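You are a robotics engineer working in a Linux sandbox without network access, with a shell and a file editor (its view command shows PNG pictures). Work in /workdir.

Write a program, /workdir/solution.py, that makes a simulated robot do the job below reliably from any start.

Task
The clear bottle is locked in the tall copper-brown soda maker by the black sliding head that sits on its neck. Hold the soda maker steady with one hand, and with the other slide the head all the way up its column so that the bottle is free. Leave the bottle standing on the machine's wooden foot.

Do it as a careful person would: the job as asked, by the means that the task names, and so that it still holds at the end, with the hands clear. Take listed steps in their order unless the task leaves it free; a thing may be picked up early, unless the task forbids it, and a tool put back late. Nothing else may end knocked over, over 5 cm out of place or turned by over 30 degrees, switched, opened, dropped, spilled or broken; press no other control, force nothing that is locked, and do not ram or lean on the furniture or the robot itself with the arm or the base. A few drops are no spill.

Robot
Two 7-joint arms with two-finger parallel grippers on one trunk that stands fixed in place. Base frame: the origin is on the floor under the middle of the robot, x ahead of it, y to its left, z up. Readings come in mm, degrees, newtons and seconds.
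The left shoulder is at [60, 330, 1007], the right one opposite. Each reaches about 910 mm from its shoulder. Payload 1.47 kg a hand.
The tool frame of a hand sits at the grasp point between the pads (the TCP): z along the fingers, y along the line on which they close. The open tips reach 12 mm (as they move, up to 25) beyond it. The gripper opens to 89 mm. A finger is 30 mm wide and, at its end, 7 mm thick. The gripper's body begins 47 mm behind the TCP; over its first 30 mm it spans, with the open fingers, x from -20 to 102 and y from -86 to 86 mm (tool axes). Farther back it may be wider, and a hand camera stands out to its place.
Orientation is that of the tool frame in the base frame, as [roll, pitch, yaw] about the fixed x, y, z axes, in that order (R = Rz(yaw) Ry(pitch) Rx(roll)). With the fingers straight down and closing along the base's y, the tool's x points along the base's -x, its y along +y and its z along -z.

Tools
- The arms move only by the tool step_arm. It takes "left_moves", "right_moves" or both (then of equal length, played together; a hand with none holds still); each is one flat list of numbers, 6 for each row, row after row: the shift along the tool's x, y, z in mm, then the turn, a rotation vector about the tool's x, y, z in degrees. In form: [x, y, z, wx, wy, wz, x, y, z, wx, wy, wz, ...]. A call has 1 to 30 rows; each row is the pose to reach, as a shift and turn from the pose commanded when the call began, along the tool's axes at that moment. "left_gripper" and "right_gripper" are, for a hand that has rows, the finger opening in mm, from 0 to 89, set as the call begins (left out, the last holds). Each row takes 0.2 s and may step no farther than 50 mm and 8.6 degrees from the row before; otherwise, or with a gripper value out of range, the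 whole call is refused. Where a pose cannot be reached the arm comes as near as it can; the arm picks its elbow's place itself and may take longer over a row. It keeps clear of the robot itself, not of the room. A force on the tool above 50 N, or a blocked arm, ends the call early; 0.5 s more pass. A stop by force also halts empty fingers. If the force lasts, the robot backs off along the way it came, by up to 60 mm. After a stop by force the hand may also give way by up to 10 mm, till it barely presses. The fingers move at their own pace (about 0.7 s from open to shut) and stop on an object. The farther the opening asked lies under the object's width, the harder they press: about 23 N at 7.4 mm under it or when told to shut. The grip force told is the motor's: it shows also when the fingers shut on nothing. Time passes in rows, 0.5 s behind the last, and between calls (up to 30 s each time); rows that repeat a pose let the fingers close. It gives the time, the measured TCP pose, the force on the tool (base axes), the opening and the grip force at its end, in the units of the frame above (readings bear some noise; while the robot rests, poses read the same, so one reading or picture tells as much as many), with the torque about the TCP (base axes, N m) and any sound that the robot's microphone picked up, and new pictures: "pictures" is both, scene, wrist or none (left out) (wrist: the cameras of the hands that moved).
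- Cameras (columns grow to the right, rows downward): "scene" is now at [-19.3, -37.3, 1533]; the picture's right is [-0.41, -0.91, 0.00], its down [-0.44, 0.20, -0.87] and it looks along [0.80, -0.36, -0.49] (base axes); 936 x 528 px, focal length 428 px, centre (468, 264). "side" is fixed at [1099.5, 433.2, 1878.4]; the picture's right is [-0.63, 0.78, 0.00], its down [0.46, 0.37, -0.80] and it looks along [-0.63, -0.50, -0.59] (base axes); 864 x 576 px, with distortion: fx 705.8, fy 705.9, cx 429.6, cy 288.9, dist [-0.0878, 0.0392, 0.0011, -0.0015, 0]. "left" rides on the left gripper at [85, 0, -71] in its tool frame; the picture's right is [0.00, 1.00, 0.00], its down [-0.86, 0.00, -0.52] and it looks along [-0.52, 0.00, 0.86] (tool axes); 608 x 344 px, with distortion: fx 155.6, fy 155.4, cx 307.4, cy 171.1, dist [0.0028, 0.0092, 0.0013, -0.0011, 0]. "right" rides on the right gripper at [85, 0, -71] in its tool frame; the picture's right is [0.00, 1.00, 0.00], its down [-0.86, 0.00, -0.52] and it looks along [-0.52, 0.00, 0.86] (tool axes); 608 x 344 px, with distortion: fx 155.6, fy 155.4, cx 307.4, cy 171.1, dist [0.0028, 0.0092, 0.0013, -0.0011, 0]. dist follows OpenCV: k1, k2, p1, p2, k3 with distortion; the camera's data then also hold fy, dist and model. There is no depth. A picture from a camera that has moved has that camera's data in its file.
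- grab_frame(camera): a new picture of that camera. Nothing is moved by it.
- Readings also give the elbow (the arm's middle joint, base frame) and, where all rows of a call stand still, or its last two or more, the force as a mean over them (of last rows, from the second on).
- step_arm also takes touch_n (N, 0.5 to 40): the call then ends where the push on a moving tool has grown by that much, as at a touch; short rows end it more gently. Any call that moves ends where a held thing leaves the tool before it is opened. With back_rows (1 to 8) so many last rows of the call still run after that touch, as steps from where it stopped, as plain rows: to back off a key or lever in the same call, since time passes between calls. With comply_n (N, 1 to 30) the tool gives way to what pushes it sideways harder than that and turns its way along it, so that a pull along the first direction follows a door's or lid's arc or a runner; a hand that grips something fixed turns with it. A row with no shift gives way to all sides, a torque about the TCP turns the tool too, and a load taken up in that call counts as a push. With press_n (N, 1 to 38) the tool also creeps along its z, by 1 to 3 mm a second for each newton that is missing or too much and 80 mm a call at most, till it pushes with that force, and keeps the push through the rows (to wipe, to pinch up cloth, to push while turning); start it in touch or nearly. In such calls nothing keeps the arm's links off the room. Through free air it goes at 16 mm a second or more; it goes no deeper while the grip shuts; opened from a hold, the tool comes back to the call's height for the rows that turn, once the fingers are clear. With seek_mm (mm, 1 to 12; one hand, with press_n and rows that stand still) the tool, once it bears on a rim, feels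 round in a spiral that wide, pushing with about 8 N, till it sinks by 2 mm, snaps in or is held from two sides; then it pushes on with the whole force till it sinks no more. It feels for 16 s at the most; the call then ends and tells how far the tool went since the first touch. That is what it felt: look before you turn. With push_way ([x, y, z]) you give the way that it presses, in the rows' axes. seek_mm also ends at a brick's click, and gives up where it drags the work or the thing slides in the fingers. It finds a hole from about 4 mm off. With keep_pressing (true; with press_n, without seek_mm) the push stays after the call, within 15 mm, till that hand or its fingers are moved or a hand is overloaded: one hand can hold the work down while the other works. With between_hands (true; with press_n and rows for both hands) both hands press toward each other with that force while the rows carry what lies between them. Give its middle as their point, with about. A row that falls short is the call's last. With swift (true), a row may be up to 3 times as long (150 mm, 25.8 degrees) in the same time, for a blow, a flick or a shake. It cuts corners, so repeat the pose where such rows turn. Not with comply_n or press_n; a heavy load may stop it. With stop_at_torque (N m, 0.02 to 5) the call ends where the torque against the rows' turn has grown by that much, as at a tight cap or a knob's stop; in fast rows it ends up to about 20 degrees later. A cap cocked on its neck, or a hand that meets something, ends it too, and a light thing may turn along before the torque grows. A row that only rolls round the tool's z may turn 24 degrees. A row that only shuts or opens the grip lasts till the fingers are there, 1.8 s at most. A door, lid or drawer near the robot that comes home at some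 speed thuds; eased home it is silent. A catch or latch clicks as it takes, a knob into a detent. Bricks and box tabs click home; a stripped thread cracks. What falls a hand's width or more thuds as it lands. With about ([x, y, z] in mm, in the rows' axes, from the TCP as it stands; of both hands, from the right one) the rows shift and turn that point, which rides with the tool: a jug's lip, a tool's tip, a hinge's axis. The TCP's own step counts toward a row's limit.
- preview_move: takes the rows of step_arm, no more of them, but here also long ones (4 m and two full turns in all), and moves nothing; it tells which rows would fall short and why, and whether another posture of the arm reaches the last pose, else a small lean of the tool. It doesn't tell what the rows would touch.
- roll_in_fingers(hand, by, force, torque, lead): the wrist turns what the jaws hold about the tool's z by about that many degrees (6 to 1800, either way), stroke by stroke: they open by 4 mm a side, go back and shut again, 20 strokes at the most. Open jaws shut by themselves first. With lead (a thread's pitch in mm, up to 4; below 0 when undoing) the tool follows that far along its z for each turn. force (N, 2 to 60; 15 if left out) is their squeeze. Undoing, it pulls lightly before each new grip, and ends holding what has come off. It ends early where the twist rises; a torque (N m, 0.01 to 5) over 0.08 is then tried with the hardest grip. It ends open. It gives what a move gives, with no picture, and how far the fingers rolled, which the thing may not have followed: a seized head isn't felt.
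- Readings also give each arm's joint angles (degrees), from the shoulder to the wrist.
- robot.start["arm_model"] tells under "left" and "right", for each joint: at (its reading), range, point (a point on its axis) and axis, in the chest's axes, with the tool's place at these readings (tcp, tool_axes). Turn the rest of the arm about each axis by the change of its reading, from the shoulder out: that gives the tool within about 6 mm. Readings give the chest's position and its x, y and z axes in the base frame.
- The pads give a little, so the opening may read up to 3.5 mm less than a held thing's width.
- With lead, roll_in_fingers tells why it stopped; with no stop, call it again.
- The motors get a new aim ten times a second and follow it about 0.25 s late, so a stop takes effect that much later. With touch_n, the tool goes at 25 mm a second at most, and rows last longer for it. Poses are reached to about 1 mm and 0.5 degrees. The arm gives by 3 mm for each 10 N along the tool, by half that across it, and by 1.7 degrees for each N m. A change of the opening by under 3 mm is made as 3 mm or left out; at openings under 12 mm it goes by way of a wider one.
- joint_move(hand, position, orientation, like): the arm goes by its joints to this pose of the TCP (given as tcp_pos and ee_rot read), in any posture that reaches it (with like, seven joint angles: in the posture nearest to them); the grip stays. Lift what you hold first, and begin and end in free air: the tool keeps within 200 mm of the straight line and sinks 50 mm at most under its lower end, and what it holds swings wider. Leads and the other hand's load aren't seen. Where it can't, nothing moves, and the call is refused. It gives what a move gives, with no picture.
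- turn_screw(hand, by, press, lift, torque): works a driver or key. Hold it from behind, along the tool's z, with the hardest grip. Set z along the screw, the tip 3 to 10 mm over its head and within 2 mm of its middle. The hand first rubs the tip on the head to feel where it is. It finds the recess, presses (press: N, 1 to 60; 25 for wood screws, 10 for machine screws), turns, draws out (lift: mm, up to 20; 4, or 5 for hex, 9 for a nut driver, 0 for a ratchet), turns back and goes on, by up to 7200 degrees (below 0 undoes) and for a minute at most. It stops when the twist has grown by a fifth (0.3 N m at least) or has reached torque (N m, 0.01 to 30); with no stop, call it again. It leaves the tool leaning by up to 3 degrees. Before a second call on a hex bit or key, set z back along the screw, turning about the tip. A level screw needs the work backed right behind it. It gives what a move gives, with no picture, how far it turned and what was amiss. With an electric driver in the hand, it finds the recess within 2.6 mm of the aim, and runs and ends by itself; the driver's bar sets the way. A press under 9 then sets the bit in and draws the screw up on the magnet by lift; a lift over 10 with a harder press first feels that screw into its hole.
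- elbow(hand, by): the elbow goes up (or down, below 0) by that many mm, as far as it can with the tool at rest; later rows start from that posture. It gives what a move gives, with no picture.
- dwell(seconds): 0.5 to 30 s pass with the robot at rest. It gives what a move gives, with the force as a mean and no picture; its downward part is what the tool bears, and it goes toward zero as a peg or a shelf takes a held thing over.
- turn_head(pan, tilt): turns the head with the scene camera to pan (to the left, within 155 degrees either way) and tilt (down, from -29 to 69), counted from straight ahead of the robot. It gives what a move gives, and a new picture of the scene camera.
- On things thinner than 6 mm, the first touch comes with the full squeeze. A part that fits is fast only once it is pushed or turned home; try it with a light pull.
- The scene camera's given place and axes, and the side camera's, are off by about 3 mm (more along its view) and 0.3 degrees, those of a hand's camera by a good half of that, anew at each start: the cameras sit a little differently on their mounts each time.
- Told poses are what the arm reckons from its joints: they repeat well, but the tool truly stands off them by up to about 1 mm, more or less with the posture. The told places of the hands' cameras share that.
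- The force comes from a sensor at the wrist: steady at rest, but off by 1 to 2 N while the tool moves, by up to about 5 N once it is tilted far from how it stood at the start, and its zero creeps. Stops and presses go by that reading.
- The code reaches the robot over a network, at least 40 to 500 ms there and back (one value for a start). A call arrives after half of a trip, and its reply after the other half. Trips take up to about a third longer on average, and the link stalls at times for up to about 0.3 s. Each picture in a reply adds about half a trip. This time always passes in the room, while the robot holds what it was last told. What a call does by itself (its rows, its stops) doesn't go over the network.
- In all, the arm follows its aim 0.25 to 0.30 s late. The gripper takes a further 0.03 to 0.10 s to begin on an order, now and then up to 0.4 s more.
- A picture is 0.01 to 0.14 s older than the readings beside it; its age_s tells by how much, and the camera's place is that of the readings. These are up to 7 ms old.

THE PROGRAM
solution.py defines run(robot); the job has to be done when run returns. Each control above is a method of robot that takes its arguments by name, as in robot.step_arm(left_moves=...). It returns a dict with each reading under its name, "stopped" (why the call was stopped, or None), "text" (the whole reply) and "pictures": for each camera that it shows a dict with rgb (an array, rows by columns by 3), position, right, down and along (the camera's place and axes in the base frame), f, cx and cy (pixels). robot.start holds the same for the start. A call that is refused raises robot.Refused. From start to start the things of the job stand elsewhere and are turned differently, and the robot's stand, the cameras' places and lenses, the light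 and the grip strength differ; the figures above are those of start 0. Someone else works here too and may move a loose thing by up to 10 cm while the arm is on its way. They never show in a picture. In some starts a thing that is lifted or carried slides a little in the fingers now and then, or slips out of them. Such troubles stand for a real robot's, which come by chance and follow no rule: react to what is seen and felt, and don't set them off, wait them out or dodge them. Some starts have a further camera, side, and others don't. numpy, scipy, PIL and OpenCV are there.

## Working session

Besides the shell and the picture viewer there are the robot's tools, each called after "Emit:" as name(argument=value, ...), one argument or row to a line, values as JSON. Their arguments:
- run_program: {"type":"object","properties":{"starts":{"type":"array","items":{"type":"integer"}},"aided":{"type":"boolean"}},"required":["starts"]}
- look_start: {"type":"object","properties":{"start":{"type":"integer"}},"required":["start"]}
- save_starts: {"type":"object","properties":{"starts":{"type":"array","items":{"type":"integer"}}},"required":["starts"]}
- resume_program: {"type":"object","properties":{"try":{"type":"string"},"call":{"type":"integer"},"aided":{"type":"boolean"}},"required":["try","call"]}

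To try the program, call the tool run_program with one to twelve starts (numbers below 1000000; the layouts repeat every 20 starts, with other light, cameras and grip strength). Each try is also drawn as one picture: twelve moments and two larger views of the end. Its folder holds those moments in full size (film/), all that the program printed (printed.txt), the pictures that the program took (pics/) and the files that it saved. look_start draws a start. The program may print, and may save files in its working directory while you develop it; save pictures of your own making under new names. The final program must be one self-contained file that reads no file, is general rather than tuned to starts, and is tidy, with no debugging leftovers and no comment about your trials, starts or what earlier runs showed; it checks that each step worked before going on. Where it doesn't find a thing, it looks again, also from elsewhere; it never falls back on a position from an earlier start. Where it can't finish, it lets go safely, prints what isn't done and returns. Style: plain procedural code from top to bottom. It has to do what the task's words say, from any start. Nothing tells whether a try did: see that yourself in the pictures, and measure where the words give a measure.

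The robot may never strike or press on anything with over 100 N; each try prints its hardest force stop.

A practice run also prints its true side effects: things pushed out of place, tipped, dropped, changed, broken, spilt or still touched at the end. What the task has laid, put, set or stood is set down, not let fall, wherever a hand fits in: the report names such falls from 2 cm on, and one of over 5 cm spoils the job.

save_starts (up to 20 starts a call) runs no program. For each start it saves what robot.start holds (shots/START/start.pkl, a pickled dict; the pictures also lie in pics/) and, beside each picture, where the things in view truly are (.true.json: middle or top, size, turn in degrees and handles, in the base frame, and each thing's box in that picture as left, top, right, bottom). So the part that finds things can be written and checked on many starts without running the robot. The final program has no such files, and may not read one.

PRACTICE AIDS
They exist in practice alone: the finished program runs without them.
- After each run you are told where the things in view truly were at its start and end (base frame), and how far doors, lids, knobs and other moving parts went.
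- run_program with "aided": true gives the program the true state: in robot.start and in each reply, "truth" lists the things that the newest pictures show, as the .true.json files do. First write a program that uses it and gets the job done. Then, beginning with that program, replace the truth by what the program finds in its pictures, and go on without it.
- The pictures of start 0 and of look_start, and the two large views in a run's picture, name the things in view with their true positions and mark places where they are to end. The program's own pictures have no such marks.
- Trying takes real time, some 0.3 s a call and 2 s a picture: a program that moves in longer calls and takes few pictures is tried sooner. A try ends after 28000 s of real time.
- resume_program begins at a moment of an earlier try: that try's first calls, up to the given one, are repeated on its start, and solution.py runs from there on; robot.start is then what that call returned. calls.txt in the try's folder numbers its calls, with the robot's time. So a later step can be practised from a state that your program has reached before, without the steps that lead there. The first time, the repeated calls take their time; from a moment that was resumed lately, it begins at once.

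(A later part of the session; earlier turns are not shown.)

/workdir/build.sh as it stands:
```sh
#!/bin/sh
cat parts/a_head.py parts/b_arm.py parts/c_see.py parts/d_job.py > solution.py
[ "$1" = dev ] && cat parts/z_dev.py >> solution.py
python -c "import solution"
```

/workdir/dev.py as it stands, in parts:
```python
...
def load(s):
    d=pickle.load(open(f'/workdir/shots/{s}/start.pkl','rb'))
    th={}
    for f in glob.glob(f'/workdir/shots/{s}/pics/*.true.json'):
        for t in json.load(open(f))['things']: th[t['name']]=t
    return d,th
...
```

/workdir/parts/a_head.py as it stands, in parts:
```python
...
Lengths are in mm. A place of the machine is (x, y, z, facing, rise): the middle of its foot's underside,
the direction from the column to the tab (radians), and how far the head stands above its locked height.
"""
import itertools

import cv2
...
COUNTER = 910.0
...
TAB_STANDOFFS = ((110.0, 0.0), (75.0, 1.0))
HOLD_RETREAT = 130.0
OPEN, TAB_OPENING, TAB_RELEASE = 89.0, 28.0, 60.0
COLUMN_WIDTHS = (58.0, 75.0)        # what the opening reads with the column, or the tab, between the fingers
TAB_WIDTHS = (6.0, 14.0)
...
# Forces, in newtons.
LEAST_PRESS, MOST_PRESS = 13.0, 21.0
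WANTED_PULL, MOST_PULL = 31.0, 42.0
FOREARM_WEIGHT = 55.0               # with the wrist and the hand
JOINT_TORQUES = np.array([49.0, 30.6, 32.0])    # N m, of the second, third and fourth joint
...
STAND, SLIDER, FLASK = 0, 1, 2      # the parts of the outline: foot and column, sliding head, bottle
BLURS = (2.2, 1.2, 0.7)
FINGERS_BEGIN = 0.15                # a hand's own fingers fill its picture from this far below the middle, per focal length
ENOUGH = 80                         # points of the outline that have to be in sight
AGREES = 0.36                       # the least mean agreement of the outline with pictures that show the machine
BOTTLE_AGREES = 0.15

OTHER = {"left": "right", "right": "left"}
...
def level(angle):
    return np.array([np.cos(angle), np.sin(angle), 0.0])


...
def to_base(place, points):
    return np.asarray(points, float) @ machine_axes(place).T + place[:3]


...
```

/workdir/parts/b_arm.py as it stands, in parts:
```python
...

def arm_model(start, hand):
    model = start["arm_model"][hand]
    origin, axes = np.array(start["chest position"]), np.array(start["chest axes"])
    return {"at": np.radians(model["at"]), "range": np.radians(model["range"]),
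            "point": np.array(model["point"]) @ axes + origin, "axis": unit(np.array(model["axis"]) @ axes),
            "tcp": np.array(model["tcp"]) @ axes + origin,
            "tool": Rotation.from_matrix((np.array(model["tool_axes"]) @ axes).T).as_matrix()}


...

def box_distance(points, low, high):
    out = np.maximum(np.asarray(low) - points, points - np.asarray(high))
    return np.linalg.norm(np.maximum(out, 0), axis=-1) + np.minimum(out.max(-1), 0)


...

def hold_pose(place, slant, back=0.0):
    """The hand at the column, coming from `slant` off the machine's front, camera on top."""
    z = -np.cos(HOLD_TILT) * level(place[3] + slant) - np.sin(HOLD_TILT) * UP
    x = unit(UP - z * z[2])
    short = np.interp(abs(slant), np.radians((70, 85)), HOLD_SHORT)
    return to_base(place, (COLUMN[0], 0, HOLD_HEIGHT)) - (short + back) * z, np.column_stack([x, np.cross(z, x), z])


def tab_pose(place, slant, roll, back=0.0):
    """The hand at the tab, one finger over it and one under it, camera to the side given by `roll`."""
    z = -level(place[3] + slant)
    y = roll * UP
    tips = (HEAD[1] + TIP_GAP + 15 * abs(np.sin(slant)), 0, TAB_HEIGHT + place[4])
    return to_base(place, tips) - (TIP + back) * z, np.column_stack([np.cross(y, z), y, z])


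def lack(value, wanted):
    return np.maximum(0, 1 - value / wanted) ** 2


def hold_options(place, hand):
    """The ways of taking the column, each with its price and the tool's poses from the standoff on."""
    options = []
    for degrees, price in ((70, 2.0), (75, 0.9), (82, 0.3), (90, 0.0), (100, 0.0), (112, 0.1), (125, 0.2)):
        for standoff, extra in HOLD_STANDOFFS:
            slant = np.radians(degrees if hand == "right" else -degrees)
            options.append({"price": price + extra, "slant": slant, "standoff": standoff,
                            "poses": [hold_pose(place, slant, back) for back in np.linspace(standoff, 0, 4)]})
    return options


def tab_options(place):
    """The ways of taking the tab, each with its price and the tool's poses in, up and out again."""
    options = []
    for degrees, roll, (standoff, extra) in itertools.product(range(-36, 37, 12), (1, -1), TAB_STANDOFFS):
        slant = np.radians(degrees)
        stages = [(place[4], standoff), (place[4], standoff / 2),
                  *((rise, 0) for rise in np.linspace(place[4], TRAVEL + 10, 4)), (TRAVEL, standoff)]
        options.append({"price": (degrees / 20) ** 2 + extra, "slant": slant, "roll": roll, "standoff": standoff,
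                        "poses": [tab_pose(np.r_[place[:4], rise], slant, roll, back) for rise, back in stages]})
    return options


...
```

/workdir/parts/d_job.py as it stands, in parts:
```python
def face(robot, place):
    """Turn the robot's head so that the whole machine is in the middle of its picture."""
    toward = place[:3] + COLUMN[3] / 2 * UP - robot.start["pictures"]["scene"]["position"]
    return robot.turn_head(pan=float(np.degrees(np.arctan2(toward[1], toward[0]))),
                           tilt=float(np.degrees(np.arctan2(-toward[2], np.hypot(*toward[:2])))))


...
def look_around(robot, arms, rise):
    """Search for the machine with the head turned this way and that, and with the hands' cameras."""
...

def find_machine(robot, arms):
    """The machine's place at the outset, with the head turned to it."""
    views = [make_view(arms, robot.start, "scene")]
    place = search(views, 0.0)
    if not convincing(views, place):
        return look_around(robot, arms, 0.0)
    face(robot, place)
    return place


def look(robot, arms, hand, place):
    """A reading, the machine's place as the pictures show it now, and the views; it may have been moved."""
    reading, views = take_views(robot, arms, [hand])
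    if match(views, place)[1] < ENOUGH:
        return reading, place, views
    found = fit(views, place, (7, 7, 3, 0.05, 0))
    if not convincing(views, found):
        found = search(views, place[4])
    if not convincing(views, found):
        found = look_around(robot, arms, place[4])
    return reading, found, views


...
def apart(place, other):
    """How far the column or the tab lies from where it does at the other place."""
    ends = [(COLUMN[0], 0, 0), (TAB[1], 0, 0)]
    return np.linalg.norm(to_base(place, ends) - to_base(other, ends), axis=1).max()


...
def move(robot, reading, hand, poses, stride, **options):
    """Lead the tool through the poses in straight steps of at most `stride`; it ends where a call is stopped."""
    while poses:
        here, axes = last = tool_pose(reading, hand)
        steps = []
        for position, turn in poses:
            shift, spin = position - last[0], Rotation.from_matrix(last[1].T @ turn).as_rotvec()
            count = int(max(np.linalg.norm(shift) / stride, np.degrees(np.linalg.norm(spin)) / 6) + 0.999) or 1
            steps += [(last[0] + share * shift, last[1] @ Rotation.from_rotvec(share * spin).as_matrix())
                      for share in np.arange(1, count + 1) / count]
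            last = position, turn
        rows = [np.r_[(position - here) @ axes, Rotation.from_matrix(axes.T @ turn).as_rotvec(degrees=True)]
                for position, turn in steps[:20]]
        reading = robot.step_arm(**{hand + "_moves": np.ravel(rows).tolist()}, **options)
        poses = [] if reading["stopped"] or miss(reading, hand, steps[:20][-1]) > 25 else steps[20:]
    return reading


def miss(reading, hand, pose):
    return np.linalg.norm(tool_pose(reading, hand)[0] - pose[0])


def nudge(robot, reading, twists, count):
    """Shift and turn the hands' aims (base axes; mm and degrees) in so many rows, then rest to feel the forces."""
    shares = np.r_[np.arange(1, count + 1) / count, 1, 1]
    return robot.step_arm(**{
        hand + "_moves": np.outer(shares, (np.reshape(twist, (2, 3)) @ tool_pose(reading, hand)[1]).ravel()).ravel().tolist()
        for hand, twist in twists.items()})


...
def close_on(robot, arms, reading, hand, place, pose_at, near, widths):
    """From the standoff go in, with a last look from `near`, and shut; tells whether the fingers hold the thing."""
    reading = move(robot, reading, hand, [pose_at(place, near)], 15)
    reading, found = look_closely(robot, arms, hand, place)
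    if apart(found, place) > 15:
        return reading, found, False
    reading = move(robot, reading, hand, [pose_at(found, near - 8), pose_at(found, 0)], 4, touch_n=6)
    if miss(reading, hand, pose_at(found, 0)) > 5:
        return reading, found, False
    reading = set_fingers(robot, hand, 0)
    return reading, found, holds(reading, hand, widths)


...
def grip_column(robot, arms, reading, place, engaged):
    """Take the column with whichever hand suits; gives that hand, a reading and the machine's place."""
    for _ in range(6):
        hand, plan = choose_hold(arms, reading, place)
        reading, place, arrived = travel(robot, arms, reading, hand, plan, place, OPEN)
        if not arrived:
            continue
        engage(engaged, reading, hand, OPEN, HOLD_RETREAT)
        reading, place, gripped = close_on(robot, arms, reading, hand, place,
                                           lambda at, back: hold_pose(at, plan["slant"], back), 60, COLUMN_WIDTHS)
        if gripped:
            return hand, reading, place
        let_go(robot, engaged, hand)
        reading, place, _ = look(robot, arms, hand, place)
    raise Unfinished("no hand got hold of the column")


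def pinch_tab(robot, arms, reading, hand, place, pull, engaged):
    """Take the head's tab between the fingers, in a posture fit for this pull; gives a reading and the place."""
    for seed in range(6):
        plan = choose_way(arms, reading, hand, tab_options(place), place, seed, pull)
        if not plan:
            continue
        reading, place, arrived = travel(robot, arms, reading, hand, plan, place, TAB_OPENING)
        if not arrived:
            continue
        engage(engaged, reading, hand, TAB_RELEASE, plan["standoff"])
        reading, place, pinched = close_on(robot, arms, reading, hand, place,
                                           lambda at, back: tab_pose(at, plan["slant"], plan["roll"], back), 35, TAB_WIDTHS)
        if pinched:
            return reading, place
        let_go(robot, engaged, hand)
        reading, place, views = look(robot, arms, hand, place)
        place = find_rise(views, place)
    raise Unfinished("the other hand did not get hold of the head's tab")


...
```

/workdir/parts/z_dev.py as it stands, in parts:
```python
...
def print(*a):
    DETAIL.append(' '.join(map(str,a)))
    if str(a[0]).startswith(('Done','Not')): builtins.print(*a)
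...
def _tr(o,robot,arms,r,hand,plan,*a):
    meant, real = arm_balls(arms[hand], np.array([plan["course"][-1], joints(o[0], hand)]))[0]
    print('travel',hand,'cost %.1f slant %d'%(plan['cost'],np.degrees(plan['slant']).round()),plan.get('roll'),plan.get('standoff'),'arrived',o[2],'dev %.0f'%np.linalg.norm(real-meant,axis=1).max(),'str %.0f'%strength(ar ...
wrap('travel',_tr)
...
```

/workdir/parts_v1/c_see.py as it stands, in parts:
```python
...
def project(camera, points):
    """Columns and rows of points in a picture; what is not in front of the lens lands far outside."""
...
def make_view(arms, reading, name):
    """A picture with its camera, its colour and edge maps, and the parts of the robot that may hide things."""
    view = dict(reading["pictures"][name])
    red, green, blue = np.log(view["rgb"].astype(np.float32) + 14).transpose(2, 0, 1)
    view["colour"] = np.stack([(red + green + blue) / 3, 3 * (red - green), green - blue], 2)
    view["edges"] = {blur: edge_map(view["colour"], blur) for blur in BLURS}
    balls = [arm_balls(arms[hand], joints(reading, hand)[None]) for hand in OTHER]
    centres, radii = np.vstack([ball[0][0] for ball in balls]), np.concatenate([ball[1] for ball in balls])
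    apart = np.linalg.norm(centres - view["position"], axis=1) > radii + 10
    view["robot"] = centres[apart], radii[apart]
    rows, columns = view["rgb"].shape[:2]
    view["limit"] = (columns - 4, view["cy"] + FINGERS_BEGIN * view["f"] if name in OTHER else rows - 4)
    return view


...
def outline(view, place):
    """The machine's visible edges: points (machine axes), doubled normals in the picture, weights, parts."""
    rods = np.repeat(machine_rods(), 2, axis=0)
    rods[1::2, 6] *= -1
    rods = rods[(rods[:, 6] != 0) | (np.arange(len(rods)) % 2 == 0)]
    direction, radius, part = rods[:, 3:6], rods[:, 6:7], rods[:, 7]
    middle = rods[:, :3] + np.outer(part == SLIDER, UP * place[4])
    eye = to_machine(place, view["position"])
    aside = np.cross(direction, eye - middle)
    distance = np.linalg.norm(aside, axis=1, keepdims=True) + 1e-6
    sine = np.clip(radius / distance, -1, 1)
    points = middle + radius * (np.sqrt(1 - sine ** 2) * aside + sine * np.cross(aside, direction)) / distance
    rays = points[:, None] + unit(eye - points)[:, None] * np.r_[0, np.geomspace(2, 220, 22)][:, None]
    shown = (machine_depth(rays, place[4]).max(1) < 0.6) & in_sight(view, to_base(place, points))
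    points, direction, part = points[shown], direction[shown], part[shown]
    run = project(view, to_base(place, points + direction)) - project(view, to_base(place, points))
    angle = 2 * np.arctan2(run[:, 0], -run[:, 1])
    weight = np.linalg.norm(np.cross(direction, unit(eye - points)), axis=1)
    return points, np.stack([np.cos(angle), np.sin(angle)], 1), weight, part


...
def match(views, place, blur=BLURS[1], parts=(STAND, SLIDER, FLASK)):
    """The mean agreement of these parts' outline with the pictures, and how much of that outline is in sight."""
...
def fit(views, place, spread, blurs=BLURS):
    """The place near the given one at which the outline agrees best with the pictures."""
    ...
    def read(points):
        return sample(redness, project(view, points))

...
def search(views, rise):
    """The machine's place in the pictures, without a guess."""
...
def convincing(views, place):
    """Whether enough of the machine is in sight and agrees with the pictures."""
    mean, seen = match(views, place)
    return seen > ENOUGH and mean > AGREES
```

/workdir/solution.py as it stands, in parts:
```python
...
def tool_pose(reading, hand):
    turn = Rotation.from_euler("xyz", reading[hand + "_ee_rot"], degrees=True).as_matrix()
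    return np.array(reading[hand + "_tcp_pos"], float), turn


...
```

```bash
cd /workdir && python summ2.py runs/018_* | cut -c1-300
```

```text
018_start69 calls 48 Fmax 22 tilt 1 shift 8 turn 7 searches 1 [] []
   min agree 0.41 right cost 4.4 slant 70 None 140.0 True dev 9  | close [-1.8 1. -1.7 -0. 0. ] | left cost 2.9 slant -12 -1 110.0 True dev 2 str 31 | close [-1.6 2.7 -0.5 -0.3 0. ] | slide rise 152.0 stop True pull 23.5 |
   rise 154.1 [-20. 2.1 -0.5 -1.3 2.2] 0.38/135 0.40/249 bottle [0.00/0, 0.28/30] | rise 154.0 [-1.7 2.8 -0.5 -0.7 2.1] 0.36/128 0.41/250 0.59/59 bottle [0.00/0, 0.35/29, 0.18/15] |
018_start70 calls 45 Fmax 24 tilt 1 shift 14 turn 7 searches 1 [] []
   min agree 0.48 right cost 2.5 slant 90 None 140.0 True dev 3  | close [ 0.3 1.6 -2.6 -0. 0. ] | left cost 1.7 slant -12 -1 110.0 True dev 6 str 34 | close [ 0.7 -2.3 0.4 1.1 0. ] | slide rise 152.0 stop True pull 21.2 |
   rise 151.5 [ 4. -0.2 0.4 0.1 -0.4] 0.50/300 0.44/230 bottle [0.39/37, 0.32/29] | rise 152.0 [ 0.1 -1.1 0.4 -0.7 0.1] 0.48/312 0.48/234 0.52/66 bottle [0.39/37, 0.39/29, 0.12/19] |
018_start73 calls 44 Fmax 25 tilt 2 shift 6 turn 3 searches 1 [] []
   min agree 0.45 right cost 2.3 slant 100 None 140.0 True dev 4  | close [-1.8 3. 1.1 0.1 0. ] | left cost 1.6 slant -12 -1 110.0 True dev 7 str 35 | close [ 3.6 2.7 -0.5 0.2 0. ] | slide rise 152.0 stop True pull 25.2 |
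   rise 152.1 [11.5 4.3 -0.5 0.5 0.2] 0.49/313 0.41/242 bottle [0.33/36, 0.22/29] | rise 152.9 [ 1.7 0.1 -0.5 1.5 1. ] 0.42/318 0.37/256 0.49/74 bottle [0.25/36, 0.27/30, 0.15/27] |
018_start75 calls 46 Fmax 26 tilt 1 shift 6 turn 3 searches 1 [] []
   min agree 0.47 right cost 2.0 slant 100 None 140.0 True dev 7  | close [-0.8 -2.2 -2.2 -0.1 0. ] | left cost 3.0 slant 0 1 110.0 True dev 11 str 31 | close [ 2.3 -2.2 -1.1 -0.5 0. ] | slide rise 152.0 stop True pull 25.4 |
   rise 151.6 [-5.1 -0.8 -1.1 1.1 -0.3] 0.48/319 0.51/258 bottle [0.32/37, 0.45/30] | rise 152.1 [-3.7 0.7 -1.1 0. 0.2] 0.50/332 0.51/258 0.35/72 bottle [0.32/37, 0.44/29, 0.11/26] |
018_start76 calls 43 Fmax 17 tilt 0 shift 3 turn 3 searches 1 [] []
   min agree 0.50 right cost 2.2 slant 100 None 140.0 True dev 6  | close [-0.3 -1.3 -1.5 0.2 0. ] | left cost 2.0 slant 0 -1 110.0 True dev 3 str 28 | close [-1.5 -2.7 -2.6 0.7 0. ] | slide rise 151.3 stop True pull 15.6 |
   rise 151.9 [-3.1 -0.7 -2.6 0.9 0.1] 0.53/312 0.40/254 bottle [0.33/36, 0.34/29] | rise 152.2 [-2.1 0.5 -2.6 1.1 0.4] 0.54/325 0.44/251 0.47/68 bottle [0.34/36, 0.33/29, 0.11/23] |
018_start78 calls 46 Fmax 32 tilt 2 shift 5 turn 3 searches 1 [] []
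   min agree 0.48 right cost 2.0 slant 100 None 140.0 True dev 1  | close [-0.8 -2.2 -0.5 -0.2 0. ] | left cost 1.6 slant -12 -1 110.0 True dev 4 str 33 | close [-5.4 -0.8 -1.6 -0.2 0. ] | slide rise 152.0 stop True pull 28.8 |
   rise 151.8 [-5. 0.7 -1.6 -0.4 -0.1] 0.52/302 0.40/251 bottle [0.35/36, 0.35/30] | rise 151.8 [-2.8 2.1 -1.6 -0.9 -0.1] 0.53/315 0.42/256 0.42/70 bottle [0.33/36, 0.34/29, 0.13/24] |
018_start79 calls 45 Fmax 29 tilt 2 shift 10 turn 5 searches 1 [] []
   min agree 0.46 right cost 2.4 slant 90 None 140.0 True dev 5  | close [-0.5 -2.9 1. -0.8 0. ] | left cost 2.1 slant -12 -1 110.0 True dev 10 str 32 | close [-0.1 -0. -1.4 1.1 0. ] | slide rise 152.0 stop True pull 28.1 |
   rise 152.2 [ 4. -0.7 -1.4 0.3 0.3] 0.45/291 0.46/233 bottle [0.34/36, 0.34/29] | rise 153.0 [-0.2 -2.1 -1.4 0.4 1.1] 0.45/294 0.48/234 0.59/59 bottle [0.37/36, 0.32/29, 0.15/16] |
```

View /workdir/runs/018_start70/film.png

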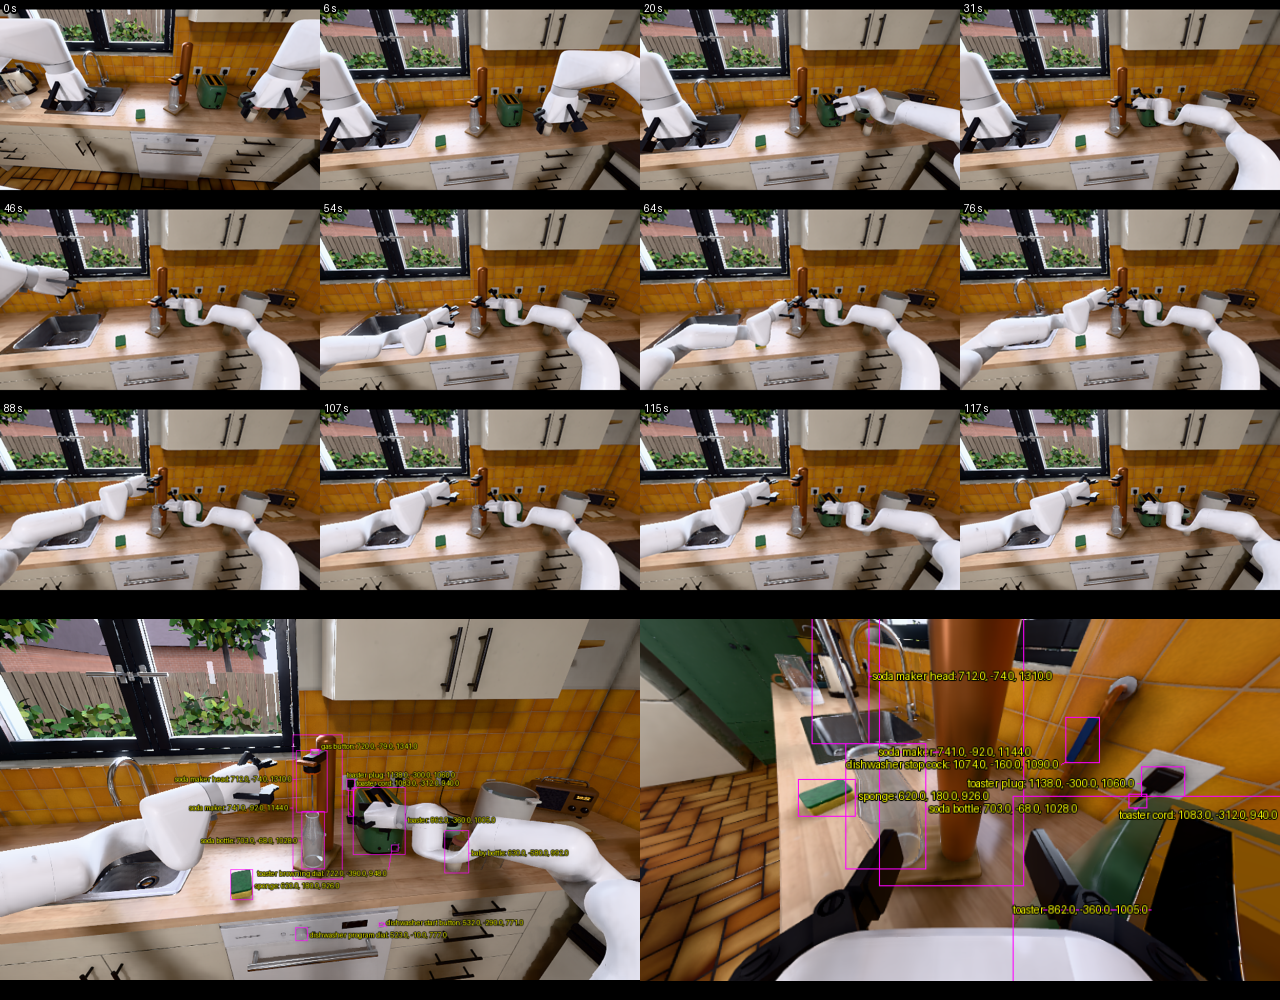

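```bash
cd /workdir && grep "  t" runs/018_start79/detail.txt | sed -n 11,40p | cut -c1-170; cat > disttest.py <<'E'
import pickle,sys,glob,time
exec(open('parts/a_head.py').read()+open('parts/b_arm.py').read()+open('parts/c_see.py').read()+open('parts/d_job.py').read())
np.set_printoptions(linewidth=220,suppress=True,precision=1)
rng=np.random.default_rng(1)
for run in sys.argv[1:]:
    start,LOG=pickle.load(open(run+'/log.pkl','rb'));arms={h:arm_model(start,h) for h in OTHER}
    i0,h=[(i,h) for i,(n,k,r) in enumerate(LOG) for h in OTHER if k.get(h+'_gripper')==0][0]
    for i in [i for i in range(2,i0) if h in LOG[i][2]['pictures']]:
        r=LOG[i][2];m=[t for t in r['truth'] if t['name']=='soda maker'][0]
        true=np.array([m['centre'][0],m['centre'][1],910,np.radians(m['yaw']-90),0]);views=[make_view(arms,r,n) for n in('scene',h)]
        out=[]
        for d in (20,30,45,60,100):
            p=true+np.r_[d*level(rng.uniform(0,6.3)),rng.normal()*0.1,0]
            f=fit(views,p,(7,7,3,0.05,0))
            out.append('%d:%.0f/%.2f%s'%(d,apart(f,true),match(views,f)[0],'!!' if convincing(views,f) and apart(f,true)>12 else ''))
        s=search(views,0.)
        print(run[5:],i,'true %.2f'%match(views,fit(views,true,(3,3,2,.02,0)))[0],*out,'search %.0f'%apart(s,true),flush=True)
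E
export OMP_NUM_THREADS=1 OPENBLAS_NUM_THREADS=1; (python disttest.py runs/017_start{1,2,4,5} > p1.txt & python disttest.py runs/018_start{69,73,75} runs/016_start7 > p2.txt; wait); cat p1.txt p2.txt
```

```text
  t64 l[608.1, -71.3, 1166.1] F[0, 1, 0] M[0.0, -0.0, -0.1] w28 [706, -94, 1144] 0 152.0  
  t66 l[608.0, -71.5, 1167.8] F[0, 2, 2] M[0.1, -0.1, -0.4] w10 [706, -95, 1144] 0 152.0  
  t68 r[765.2, -107.3, 1119.6] F[4, 2, 8] M[0.8, 0.2, -1.1] w68 [706, -95, 1144] 0 152.0  
  t69 l[607.0, -71.6, 1168.2] F[0, 0, -15] M[0.1, 0.1, -0.3] w10 r[764.3, -107.1, 1119.1] F[2, 0, 10] M[0.5, 0.6, -0.2] w68 [705, -95, 1144] 0 152.0  
  t71 l[607.6, -71.6, 1170.7] F[-1, -1, -21] M[0.0, 0.4, -0.3] w10 r[764.0, -107.2, 1119.1] F[2, 0, 12] M[0.7, 0.7, -0.8] w68 [705, -95, 1145] 1 151.9  
  t72 l[606.4, -71.2, 1181.4] F[-1, -1, -22] M[0.0, 0.3, -0.6] w10 r[762.9, -106.5, 1117.7] F[2, 2, 17] M[0.6, 0.6, -0.5] w69 [704, -95, 1145] 1 141.4  
  t74 l[606.9, -71.2, 1199.5] F[-2, -1, -22] M[-0.0, 0.4, 0.0] w10 r[762.9, -106.6, 1117.2] F[5, 4, 16] M[0.7, 0.6, -0.7] w69 [704, -95, 1146] 1 123.9  
  t76 l[607.1, -71.5, 1217.5] F[-1, -1, -22] M[0.0, 0.4, -0.1] w10 r[762.3, -106.8, 1116.9] F[4, 2, 17] M[0.8, 0.6, -0.8] w69 [704, -95, 1146] 1 106.0  
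  t78 l[607.1, -70.8, 1235.7] F[0, 0, -22] M[-0.0, 0.4, -0.4] w10 r[762.3, -106.6, 1116.4] F[2, 0, 17] M[0.5, 0.7, -0.2] w69 [704, -95, 1146] 1 87.6  
  t79 l[606.8, -70.9, 1254.0] F[1, -2, -22] M[0.0, 0.4, -0.1] w10 r[761.9, -106.5, 1115.9] F[1, 2, 15] M[0.8, 0.6, -0.9] w69 [703, -94, 1146] 1 69.4  
  t81 l[606.4, -70.9, 1272.2] F[0, -1, -22] M[0.1, 0.4, -0.5] w10 r[761.3, -106.2, 1115.0] F[0, 2, 18] M[0.7, 0.7, -0.7] w70 [703, -94, 1145] 1 50.9  
  t83 l[606.3, -70.8, 1290.0] F[0, -1, -22] M[-0.1, 0.4, 0.0] w10 r[761.1, -106.3, 1114.2] F[2, 2, 17] M[0.7, 0.7, -0.5] w70 [702, -94, 1145] 1 32.7  
  t85 l[606.8, -71.0, 1308.7] F[0, -1, -22] M[0.0, 0.4, -0.1] w10 r[761.1, -106.2, 1113.8] F[1, 2, 16] M[0.8, 0.6, -0.8] w70 [703, -94, 1145] 1 14.5  
  t86 l[606.8, -71.0, 1315.4] F[0, 0, -22] M[0.1, 0.4, -0.1] w10 r[761.1, -105.8, 1113.4] F[3, 3, 18] M[0.7, 0.6, -0.7] w70 [702, -94, 1145] 1 7.4  
  t89 l[606.0, -70.3, 1323.0] F[1, -2, -24] M[0.1, 0.4, -0.3] w10 r[760.5, -105.9, 1112.6] F[0, 2, 16] M[0.8, 0.6, -0.8] w69 [702, -94, 1145] 1 -0.0  
  t91 l[607.2, -70.2, 1323.8] F[3, -2, -25] M[0.1, 0.4, -0.5] w10 r[760.8, -105.8, 1112.0] F[-2, 0, 17] M[0.7, 0.8, -0.6] w70 [702, -94, 1146] 1 -0.0  
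  t92 l[608.1, -69.9, 1325.1] F[4, -2, -28] M[0.0, 0.6, -0.2] w10 r[760.2, -105.4, 1111.4] F[-2, 1, 16] M[0.8, 0.7, -0.9] w70 [702, -94, 1146] 1 -0.0  
  t94 l[608.5, -69.8, 1326.3] F[4, -2, -28] M[0.0, 0.6, -0.4] w10 r[759.1, -105.0, 1110.4] F[-3, 0, 18] M[0.6, 0.8, -0.4] w70 [701, -93, 1147] 2 -0.0  
  t96 l[605.3, -69.3, 1324.4] F[0, 1, -14] M[0.0, 0.4, 0.3] w10 [699, -93, 1146] 1 -0.0  
  t97 l[602.6, -69.3, 1323.1] F[-2, 0, -5] M[0.1, 0.2, -0.2] w10 [698, -93, 1146] 1 -0.0  
  t99 r[759.2, -104.1, 1107.8] F[-6, 3, -1] M[0.7, 0.2, -0.9] w68 [700, -93, 1145] 1 -0.0  
  t102 l[605.4, -70.2, 1316.1] F[0, 1, 0] M[0.0, -0.0, -0.1] w60 [701, -94, 1144] 0 0.0  
  t105 l[503.8, -28.8, 1313.1] F[0, 1, 0] M[0.0, -0.0, -0.1] w60 [702, -95, 1144] 0 0.1  
  t109 r[761.9, -107.7, 1106.0] F[-2, 0, -3] M[0.4, -0.2, -0.3] w89 [702, -97, 1144] 0 0.1  
  t112 r[728.0, -229.4, 1132.5] F[-2, 0, -3] M[0.4, -0.2, -0.3] w89 [702, -97, 1144] 0 0.1  
017_start1 4 true 0.52 20:2/0.52 30:2/0.52 45:62/0.19 60:69/0.17 100:117/0.05 search 2
017_start1 6 true 0.53 20:2/0.53 30:2/0.53 45:2/0.53 60:68/0.17 100:68/0.17 search 2
017_start1 8 true 0.53 20:3/0.53 30:3/0.53 45:3/0.53 60:29/0.31 100:81/0.13 search 3
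017_start2 4 true 0.54 20:4/0.54 30:4/0.54 45:4/0.54 60:66/0.13 100:98/0.09 search 4
017_start2 6 true 0.54 20:3/0.54 30:3/0.54 45:3/0.54 60:28/0.21 100:105/0.14 search 3
017_start2 8 true 0.52 20:3/0.52 30:3/0.52 45:3/0.52 60:3/0.51 100:96/0.14 search 3
017_start4 4 true 0.52 20:6/0.52 30:6/0.52 45:6/0.52 60:116/0.07 100:52/0.30 search 6
017_start4 6 true 0.51 20:6/0.51 30:6/0.51 45:75/0.34 60:59/0.13 100:53/0.28 search 6
017_start4 8 true 0.46 20:5/0.46 30:5/0.46 45:55/0.18 60:55/0.18 100:91/0.10 search 5
017_start5 4 true 0.57 20:6/0.57 30:6/0.57 45:6/0.57 60:80/0.16 100:99/0.15 search 6
017_start5 6 true 0.56 20:5/0.56 30:5/0.56 45:5/0.56 60:75/0.10 100:102/0.05 search 5
017_start5 8 true 0.53 20:6/0.53 30:6/0.53 45:5/0.53 60:17/0.44!! 100:44/0.23 search 6
018_start69 4 true 0.53 20:4/0.53 30:3/0.53 45:3/0.53 60:69/0.07 100:42/0.13 search 3
018_start69 6 true 0.52 20:5/0.52 30:5/0.52 45:5/0.52 60:89/0.17 100:117/0.15 search 5
018_start69 8 true 0.51 20:5/0.51 30:5/0.51 45:5/0.51 60:25/0.32 100:92/0.12 search 5
018_start73 4 true 0.55 20:5/0.55 30:5/0.55 45:5/0.55 60:7/0.47 100:81/0.16 search 5
018_start73 6 true 0.50 20:4/0.50 30:4/0.50 45:4/0.50 60:64/0.15 100:133/0.16 search 4
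018_start73 8 true 0.49 20:6/0.49 30:6/0.49 45:37/0.24 60:6/0.49 100:8/0.44 search 6
018_start75 4 true 0.51 20:5/0.51 30:5/0.51 45:5/0.51 60:75/0.16 100:5/0.51 search 5
018_start75 6 true 0.50 20:5/0.50 30:5/0.50 45:5/0.50 60:5/0.50 100:108/0.13 search 5
018_start75 8 true 0.48 20:6/0.48 30:6/0.48 45:6/0.48 60:6/0.48 100:79/0.13 search 6
016_start7 4 true 0.54 20:4/0.54 30:4/0.54 45:4/0.54 60:79/0.08 100:86/0.05 search 4
016_start7 6 true 0.50 20:3/0.50 30:3/0.50 45:32/0.16 60:47/0.14 100:124/0.14 search 3
016_start7 8 true 0.51 20:2/0.51 30:2/0.51 45:2/0.51 60:28/0.23 100:85/0.14 search 2
```

```bash
cd /workdir && python - <<'E'
p='parts/d_job.py';s=open(p).read()
a=s.index('def find_machine(');b=s.index('def look(')
s=s[:a]+'''def find_machine(robot, arms):
    """The machine's place at the outset, with the head turned to it."""
    views = [make_view(arms, robot.start, "scene")]
    place = search(views, 0.0)
    if convincing(views, place):
        face(robot, place)
        return place
    toward_counter = Rotation.from_euler("y", -30, degrees=True).as_matrix()
    for hand, outward in (("left", 80), ("right", -80)):    # clear the head's view, and lend it the hands' cameras
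        position, turn = tool_pose(robot.start, hand)
        move(robot, robot.start, hand, [(position + (0, outward, 60), toward_counter @ turn)], 25)
    return look_around(robot, arms, 0.0)


'''+s[b:]
s=s.replace('''    if not convincing(views, found):
        found = search(views, place[4])''','''    if not convincing(views, found) or apart(found, place) > 25:
        found = search(views, place[4])''')
open(p,'w').write(s)
E
./build.sh; awk 'length>120{print FILENAME": "FNR": "length}' parts/[abcd]_*.py; python -m pyflakes solution.py 2>&1 | head; python - <<'E'
import re
s=open('/workdir/solution.py').read()
names=set(re.findall(r'\b[A-Z][A-Z_]{2,}\b',s))|set(re.findall(r'^def (\w+)',s,re.M))
print([n for n in names if len(re.findall(r'\b'+n+r'\b',s))<2], len(s.split('\n')))
E
awk 'length>120' solution.py
```

```text
parts/a_head.py: 41: 121
parts/a_head.py: 62: 124
parts/c_see.py: 160: 121
parts/c_see.py: 170: 126
parts/d_aided.py: 11: 178
parts/d_aided.py: 29: 170
parts/d_aided.py: 40: 124
parts/d_aided.py: 54: 159
parts/d_aided.py: 55: 134
parts/d_job.py: 96: 125
parts/d_job.py: 177: 124
python3.13: No module named pyflakes
['INTER_LINEAR'] 842
HOLD_SHORT = (9.0, 6.0)             # the grasp point stays before the column's axis: beside the bottle, and further back
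FINGERS_BEGIN = 0.15                # a hand's own fingers fill its picture from this far below the middle, per focal length
    spots = np.stack(np.meshgrid(np.arange(450, 1060, 12.0), np.arange(-700, 600, 5.0), [COUNTER]), -1).reshape(-1, 1, 3)
    steps = [np.maximum(read(axis + 0.7 * side * across), inner - 0.3) - read(axis + 1.3 * side * across) for side in (-1, 1)]
        hand + "_moves": np.outer(shares, (np.reshape(twist, (2, 3)) @ tool_pose(reading, hand)[1]).ravel()).ravel().tolist()
                                           lambda at, back: tab_pose(at, plan["slant"], plan["roll"], back), 35, TAB_WIDTHS)
```

```bash
cd /workdir && python - <<'E'
def sub(p,*pairs):
    s=open(p).read()
    for a,b in pairs:
        assert a in s,a
        s=s.replace(a,b)
    open(p,'w').write(s)
sub('parts/a_head.py',
("# the grasp point stays before the column's axis: beside the bottle, and further back","# how far the grasp point stays before the column's axis, at a low and a high slant"),
("# a hand's own fingers fill its picture from this far below the middle, per focal length","# a hand's fingers fill its picture from so many focal lengths below the middle"),
("HOLD_RETREAT = 130.0\n","HOLD_RETREAT = 130.0                # how far the holder draws back when it lets go\n"),
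("OPEN, TAB_OPENING, TAB_RELEASE = 89.0, 28.0, 60.0\n","OPEN, TAB_OPENING, TAB_RELEASE = 89.0, 28.0, 60.0    # finger openings\n"),
("LEAST_PRESS, MOST_PRESS = 13.0, 21.0\n","LEAST_PRESS, MOST_PRESS = 13.0, 21.0            # of the holder, downward\n"),
("WANTED_PULL, MOST_PULL = 31.0, 42.0\n","WANTED_PULL, MOST_PULL = 31.0, 42.0             # what the lifter's posture should allow, and where it gives up\n"),
("FOREARM_WEIGHT = 55.0               #","FOREARM_WEIGHT = 55.0                           #"),
("BLURS = (2.2, 1.2, 0.7)\n","BLURS = (2.2, 1.2, 0.7)             # pixels, from coarse to fine\n"),
("BOTTLE_AGREES = 0.15\n","BOTTLE_AGREES = 0.15                # the same for the clear bottle alone\n"),
("the direction from the column to the tab (radians), and how far the head stands above its locked height.\n",
 "the direction from the column to the tab (radians), and how far the head stands above its locked height.\nThe holder is the hand at the column, the lifter the one at the tab.\n"))
sub('parts/c_see.py',
("""    spots = np.stack(np.meshgrid(np.arange(450, 1060, 12.0), np.arange(-700, 600, 5.0), [COUNTER]), -1).reshape(-1, 1, 3)
""","""    grid = np.meshgrid(np.arange(450, 1060, 12.0), np.arange(-700, 600, 5.0), [COUNTER])
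    spots = np.stack(grid, -1).reshape(-1, 1, 3)
"""),
("""    steps = [np.maximum(read(axis + 0.7 * side * across), inner - 0.3) - read(axis + 1.3 * side * across) for side in (-1, 1)]
""","""    steps = [np.maximum(read(axis + 0.7 * side * across), inner - 0.3) - read(axis + 1.3 * side * across)
             for side in (-1, 1)]
"""),
("""    apart = np.linalg.norm(centres - view["position"], axis=1) > radii + 10
    view["robot"] = centres[apart], radii[apart]
""","""    beyond = np.linalg.norm(centres - view["position"], axis=1) > radii + 10
    view["robot"] = centres[beyond], radii[beyond]
"""),
("""    run = project(view, to_base(place, points + direction)) - project(view, to_base(place, points))
    angle = 2 * np.arctan2(run[:, 0], -run[:, 1])
""","""    tangent = project(view, to_base(place, points + direction)) - project(view, to_base(place, points))
    angle = 2 * np.arctan2(tangent[:, 0], -tangent[:, 1])
"""))
sub('parts/d_job.py',
("""    return robot.step_arm(**{
        hand + "_moves": np.outer(shares, (np.reshape(twist, (2, 3)) @ tool_pose(reading, hand)[1]).ravel()).ravel().tolist()
        for hand, twist in twists.items()})
""","""    moves = {}
    for hand, twist in twists.items():
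        in_tool = np.reshape(twist, (2, 3)) @ tool_pose(reading, hand)[1]
        moves[hand + "_moves"] = np.outer(shares, in_tool).ravel().tolist()
    return robot.step_arm(**moves)
"""),
("""        reading, place, pinched = close_on(robot, arms, reading, hand, place,
                                           lambda at, back: tab_pose(at, plan["slant"], plan["roll"], back), 35, TAB_WIDTHS)
""","""        reading, place, pinched = close_on(robot, arms, reading, hand, place, plan["pose_at"], 35, TAB_WIDTHS)
"""),
("""        reading, place, gripped = close_on(robot, arms, reading, hand, place,
                                           lambda at, back: hold_pose(at, plan["slant"], back), 60, COLUMN_WIDTHS)
""","""        reading, place, gripped = close_on(robot, arms, reading, hand, place, plan["pose_at"], 60, COLUMN_WIDTHS)
"""),
("""def miss(reading, hand, pose):""","""def distance_to(reading, hand, pose):"""),
("or miss(reading, hand, steps[:20][-1]) > 25","or distance_to(reading, hand, steps[:20][-1]) > 25"),
("if miss(reading, hand, pose_at(found, 0)) > 5","if distance_to(reading, hand, pose_at(found, 0)) > 5"))
sub('parts/b_arm.py',
("def hold_pose(place, slant, back=0.0):","def hold_pose(place, back, slant):"),
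("def tab_pose(place, slant, roll, back=0.0):","def tab_pose(place, back, slant, roll):"),
('''"""The hand at the column, coming from `slant` off the machine's front, camera on top."""''','''"""The hand `back` short of the column, coming from `slant` off the machine's front, camera on top."""'''),
('''"""The hand at the tab, one finger over it and one under it, camera to the side given by `roll`."""''','''"""The hand `back` short of the tab, one finger over it and one under it, camera to the side given by `roll`."""'''),
('''            slant = np.radians(degrees if hand == "right" else -degrees)
            options.append({"price": price + extra, "slant": slant, "standoff": standoff,
                            "poses": [hold_pose(place, slant, back) for back in np.linspace(standoff, 0, 4)]})
''','''            pose_at = functools.partial(hold_pose, slant=np.radians(degrees if hand == "right" else -degrees))
            options.append({"price": price + extra, "pose_at": pose_at, "standoff": standoff,
                            "poses": [pose_at(place, back) for back in np.linspace(standoff, 0, 4)]})
'''),
('''        slant = np.radians(degrees)
''','''        pose_at = functools.partial(tab_pose, slant=np.radians(degrees), roll=roll)
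'''),
('''"slant": slant, "roll": roll, "standoff": standoff,
                        "poses": [tab_pose(np.r_[place[:4], rise], slant, roll, back) for rise, back in stages]})''','''"pose_at": pose_at, "standoff": standoff,
                        "poses": [pose_at(np.r_[place[:4], rise], back) for rise, back in stages]})'''),
('''def lack(value, wanted):
''','''def lack(value, wanted):
    """A cost that is zero from the wanted value on, and one where the value is zero."""
'''),
('''def box_distance(points, low, high):
''','''def box_distance(points, low, high):
    """The distance of points from a box; below zero inside it."""
'''),
('''def arm_model(start, hand):
''','''def arm_model(start, hand):
    """The arm's joints in the base frame, with angles in radians."""
'''))
sub('parts/a_head.py',("import itertools\n","import functools\nimport itertools\n"))
sub('parts/z_dev.py',("np.degrees(plan['slant']).round()),plan.get('roll')","np.degrees(plan['pose_at'].keywords['slant']).round()),plan['pose_at'].keywords.get('roll')"),("if 'roll' in plan else","if plan['pull'] else"))
E
head -c 300 parts/d_job.py; ./build.sh; awk 'length>120' solution.py; grep -n -B3 "^def face" solution.py; tail -5 parts/c_see.py
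```

```text
def face(robot, place):
    """Turn the robot's head so that the whole machine is in the middle of its picture."""
    toward = place[:3] + COLUMN[3] / 2 * UP - robot.start["pictures"]["scene"]["position"]
    return robot.turn_head(pan=float(np.degrees(np.arctan2(toward[1], toward[0]))),
        584-    return seen > ENOUGH and mean > AGREES
585-
586-
587:def face(robot, place):

def convincing(views, place):
    """Whether enough of the machine is in sight and agrees with the pictures."""
    mean, seen = match(views, place)
    return seen > ENOUGH and mean > AGREES
```

```bash
cd /workdir && ./build.sh dev && cat >> solution.py <<'E'
_conv=convincing;N=[0]
def convincing(v,p):
    N[0]+=1
    return N[0]>1 and _conv(v,p)
_holds=holds;CUT=[0]
def holds(reading,hand,widths):
    if widths is TAB_WIDTHS and not CUT[0] and reading[hand+'_tcp_pos'][2]>1168+45:
        CUT[0]=1;return False
    return _holds(reading,hand,widths)
E
```

```text
(no output)
```

Emit:
run_program(
  starts=[60,71,77],
  aided=true,
)

```text
start 60: the program ran to its end; ended at 183 s after 76 calls; force stops 0; side effects: none; picture: runs/019_start60/film.png
truly, at the start (base frame, mm): soda maker middle [748.0, -217.0, 1144.0], turned -118.0 degrees; soda maker head middle [718.0, -201.0, 1158.0], slid to 152.0 (shut 0.0, open 155.0); soda bottle middle [708.0, -196.0, 1028.0], turned -28.0 degrees; gas button middle [726.0, -205.0, 1189.0], slid to -0.0 (shut 0.0, open 6.0); sponge middle [620.0, 80.0, 926.0]
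truly, at the end (base frame, mm): soda maker middle [734.0, -229.0, 1144.0], turned -108.0 degrees; soda maker head middle [702.0, -219.0, 1310.0], slid to 0.1 (shut 0.0, open 155.0); soda bottle middle [692.0, -215.0, 1028.0], turned -19.0 degrees; toaster lever middle [831.0, -460.0, 1036.0], slid to -0.0 (shut 0.0, open 76.0); gas button middle [710.0, -222.0, 1341.0], slid to -0.0 (shut 0.0, open 6.0); toaster middle [862.0, -460.0, 1005.0], turned -90.0 degrees; toaster browning dial middle [722.0, -490.0, 948.0], turned to 100.0 degrees (shut 0.0, open 250.0); dishwasher stop cock middle [1074.0, -260.0, 1090.0], turned to 0.0 degrees (shut 0.0, open 90.0); baby bottle middle [630.0, -680.0, 992.0], turned -90.0 degrees; toaster cord middle [1083.0, -412.0, 940.0]; dishwasher start button middle [532.0, -390.0, 771.0], slid to -0.0 (shut 0.0, open 2.0); toaster plug middle [1138.0, -400.0, 1060.0], turned -90.0 degrees; bottle warmer middle [794.0, -740.0, 957.0], turned -90.0 degrees; bottle warmer switch middle [724.0, -762.0, 937.0], turned to -10.0 degrees (shut -10.0, open 10.0); empty baby bottle middle [630.0, -770.0, 992.0], turned -90.0 degrees; sponge middle [620.0, 80.0, 926.0]
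truly, parts that move: soda maker head slides from 0 (shut) to 155 (open) mm: 152 at the start, -0 to 152 on the way, 0.1 at the end; gas button slides from 0 (shut) to 6 (open) mm: -0 at the start, -0 to -0 on the way, -0 at the end; toaster browning dial turns from 0 (shut) to 250 (open) degrees: 100 at the start, 100 to 100 on the way, 100 at the end; toaster lever slides from 0 (shut) to 76 (open) mm: -0 at the start, -0 to -0 on the way, -0 at the end; toaster cancel button slides from 0 (shut) to 2 (open) mm: -0 at the start, -0 to -0 on the way, -0 at the end; dishwasher stop cock turns from 0 (shut) to 90 (open) degrees: 0 at the start, 0 to 0 on the way, 0 at the end; dishwasher start button slides from 0 (shut) to 2 (open) mm: -0 at the start, -0 to -0 on the way, -0 at the end; bottle warmer switch turns from -10 (shut) to 10 (open) degrees: -10 at the start, -10 to -10 on the way, -10 at the end
Done: the head is all the way up and the bottle stands free on the foot.

start 71: the program ran to its end; ended at 177 s after 66 calls; force stops 0; side effects: none; picture: runs/019_start71/film.png
truly, at the start (base frame, mm): soda maker middle [683.0, -131.0, 1144.0], turned -74.0 degrees; soda maker head middle [651.0, -141.0, 1158.0], slid to 152.0 (shut 0.0, open 155.0); soda bottle middle [640.0, -144.0, 1028.0], turned 16.0 degrees; gas button middle [659.0, -138.0, 1189.0], slid to -0.0 (shut 0.0, open 6.0); sponge middle [620.0, 130.0, 926.0]
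truly, at the end (base frame, mm): soda maker middle [677.0, -125.0, 1144.0], turned -78.0 degrees; soda maker head middle [644.0, -132.0, 1310.0], slid to 0.1 (shut 0.0, open 155.0); soda bottle middle [633.0, -135.0, 1028.0], turned 12.0 degrees; gas button middle [653.0, -130.0, 1341.0], slid to -0.0 (shut 0.0, open 6.0); sponge middle [620.0, 130.0, 926.0]; dishwasher power button middle [532.0, 0.0, 771.0], slid to -0.0 (shut 0.0, open 2.0); dishwasher program dial middle [523.0, -60.0, 777.0], turned to 0.0 degrees (shut 0.0, open 240.0); toaster cancel button middle [725.0, -380.0, 948.0], slid to -0.0 (shut 0.0, open 2.0); dishwasher stop cock middle [1074.0, -210.0, 1090.0], turned to 0.0 degrees (shut 0.0, open 90.0)
truly, parts that move: soda maker head slides from 0 (shut) to 155 (open) mm: 152 at the start, -0 to 152 on the way, 0.1 at the end; gas button slides from 0 (shut) to 6 (open) mm: -0 at the start, -0 to -0 on the way, -0 at the end; dishwasher power button slides from 0 (shut) to 2 (open) mm: -0 at the start, -0 to -0 on the way, -0 at the end; dishwasher program dial turns from 0 (shut) to 240 (open) degrees: 0 at the start, 0 to 0 on the way, 0 at the end; toaster lever slides from 0 (shut) to 76 (open) mm: -0 at the start, -0 to -0 on the way, -0 at the end; dishwasher stop cock turns from 0 (shut) to 90 (open) degrees: 0 at the start, 0 to 0 on the way, 0 at the end; toaster browning dial turns from 0 (shut) to 250 (open) degrees: 100 at the start, 100 to 100 on the way, 100 at the end; bottle warmer switch turns from -10 (shut) to 10 (open) degrees: -10 at the start, -10 to -10 on the way, -10 at the end
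Done: the head is all the way up and the bottle stands free on the foot.

start 77: the program ran to its end; ended at 185 s after 68 calls; force stops 0; side effects: none; picture: runs/019_start77/film.png
truly, at the start (base frame, mm): soda maker middle [711.0, -240.0, 1144.0], turned -83.0 degrees; soda maker head middle [678.0, -244.0, 1158.0], slid to 152.0 (shut 0.0, open 155.0); soda bottle middle [667.0, -246.0, 1028.0], turned 7.0 degrees; gas button middle [687.0, -243.0, 1189.0], slid to -0.0 (shut 0.0, open 6.0); sponge middle [670.0, 130.0, 926.0]
truly, at the end (base frame, mm): soda maker middle [707.0, -245.0, 1144.0], turned -89.0 degrees; soda maker head middle [673.0, -245.0, 1310.0], slid to 0.1 (shut 0.0, open 155.0); soda bottle middle [662.0, -245.0, 1028.0], turned 1.0 degrees; toaster lever middle [881.0, -410.0, 1036.0], slid to -0.0 (shut 0.0, open 76.0); toaster cancel button middle [775.0, -380.0, 948.0], slid to -0.0 (shut 0.0, open 2.0); gas button middle [682.0, -245.0, 1341.0], slid to -0.0 (shut 0.0, open 6.0); toaster browning dial middle [772.0, -440.0, 948.0], turned to 100.0 degrees (shut 0.0, open 250.0); toaster middle [912.0, -410.0, 1005.0], turned -90.0 degrees; baby bottle middle [680.0, -630.0, 992.0], turned -90.0 degrees; bottle warmer middle [844.0, -690.0, 957.0], turned -90.0 degrees; empty baby bottle middle [680.0, -720.0, 992.0], turned -90.0 degrees; dishwasher stop cock middle [1124.0, -210.0, 1090.0], turned to 0.0 degrees (shut 0.0, open 90.0); toaster cord middle [1133.0, -362.0, 940.0]; toaster plug middle [1188.0, -350.0, 1060.0], turned -90.0 degrees
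truly, parts that move: soda maker head slides from 0 (shut) to 155 (open) mm: 152 at the start, -0 to 152 on the way, 0.1 at the end; gas button slides from 0 (shut) to 6 (open) mm: -0 at the start, -0 to -0 on the way, -0 at the end; toaster lever slides from 0 (shut) to 76 (open) mm: -0 at the start, -0 to -0 on the way, -0 at the end; toaster browning dial turns from 0 (shut) to 250 (open) degrees: 100 at the start, 100 to 100 on the way, 100 at the end; dishwasher start button slides from 0 (shut) to 2 (open) mm: -0 at the start, -0 to -0 on the way, -0 at the end; dishwasher stop cock turns from 0 (shut) to 90 (open) degrees: 0 at the start, 0 to 0 on the way, 0 at the end; dishwasher program dial turns from 0 (shut) to 240 (open) degrees: 0 at the start, 0 to 0 on the way, 0 at the end; dishwasher power button slides from 0 (shut) to 2 (open) mm: -0 at the start, -0 to -0 on the way, -0 at the end
Done: the head is all the way up and the bottle stands free on the foot.
```

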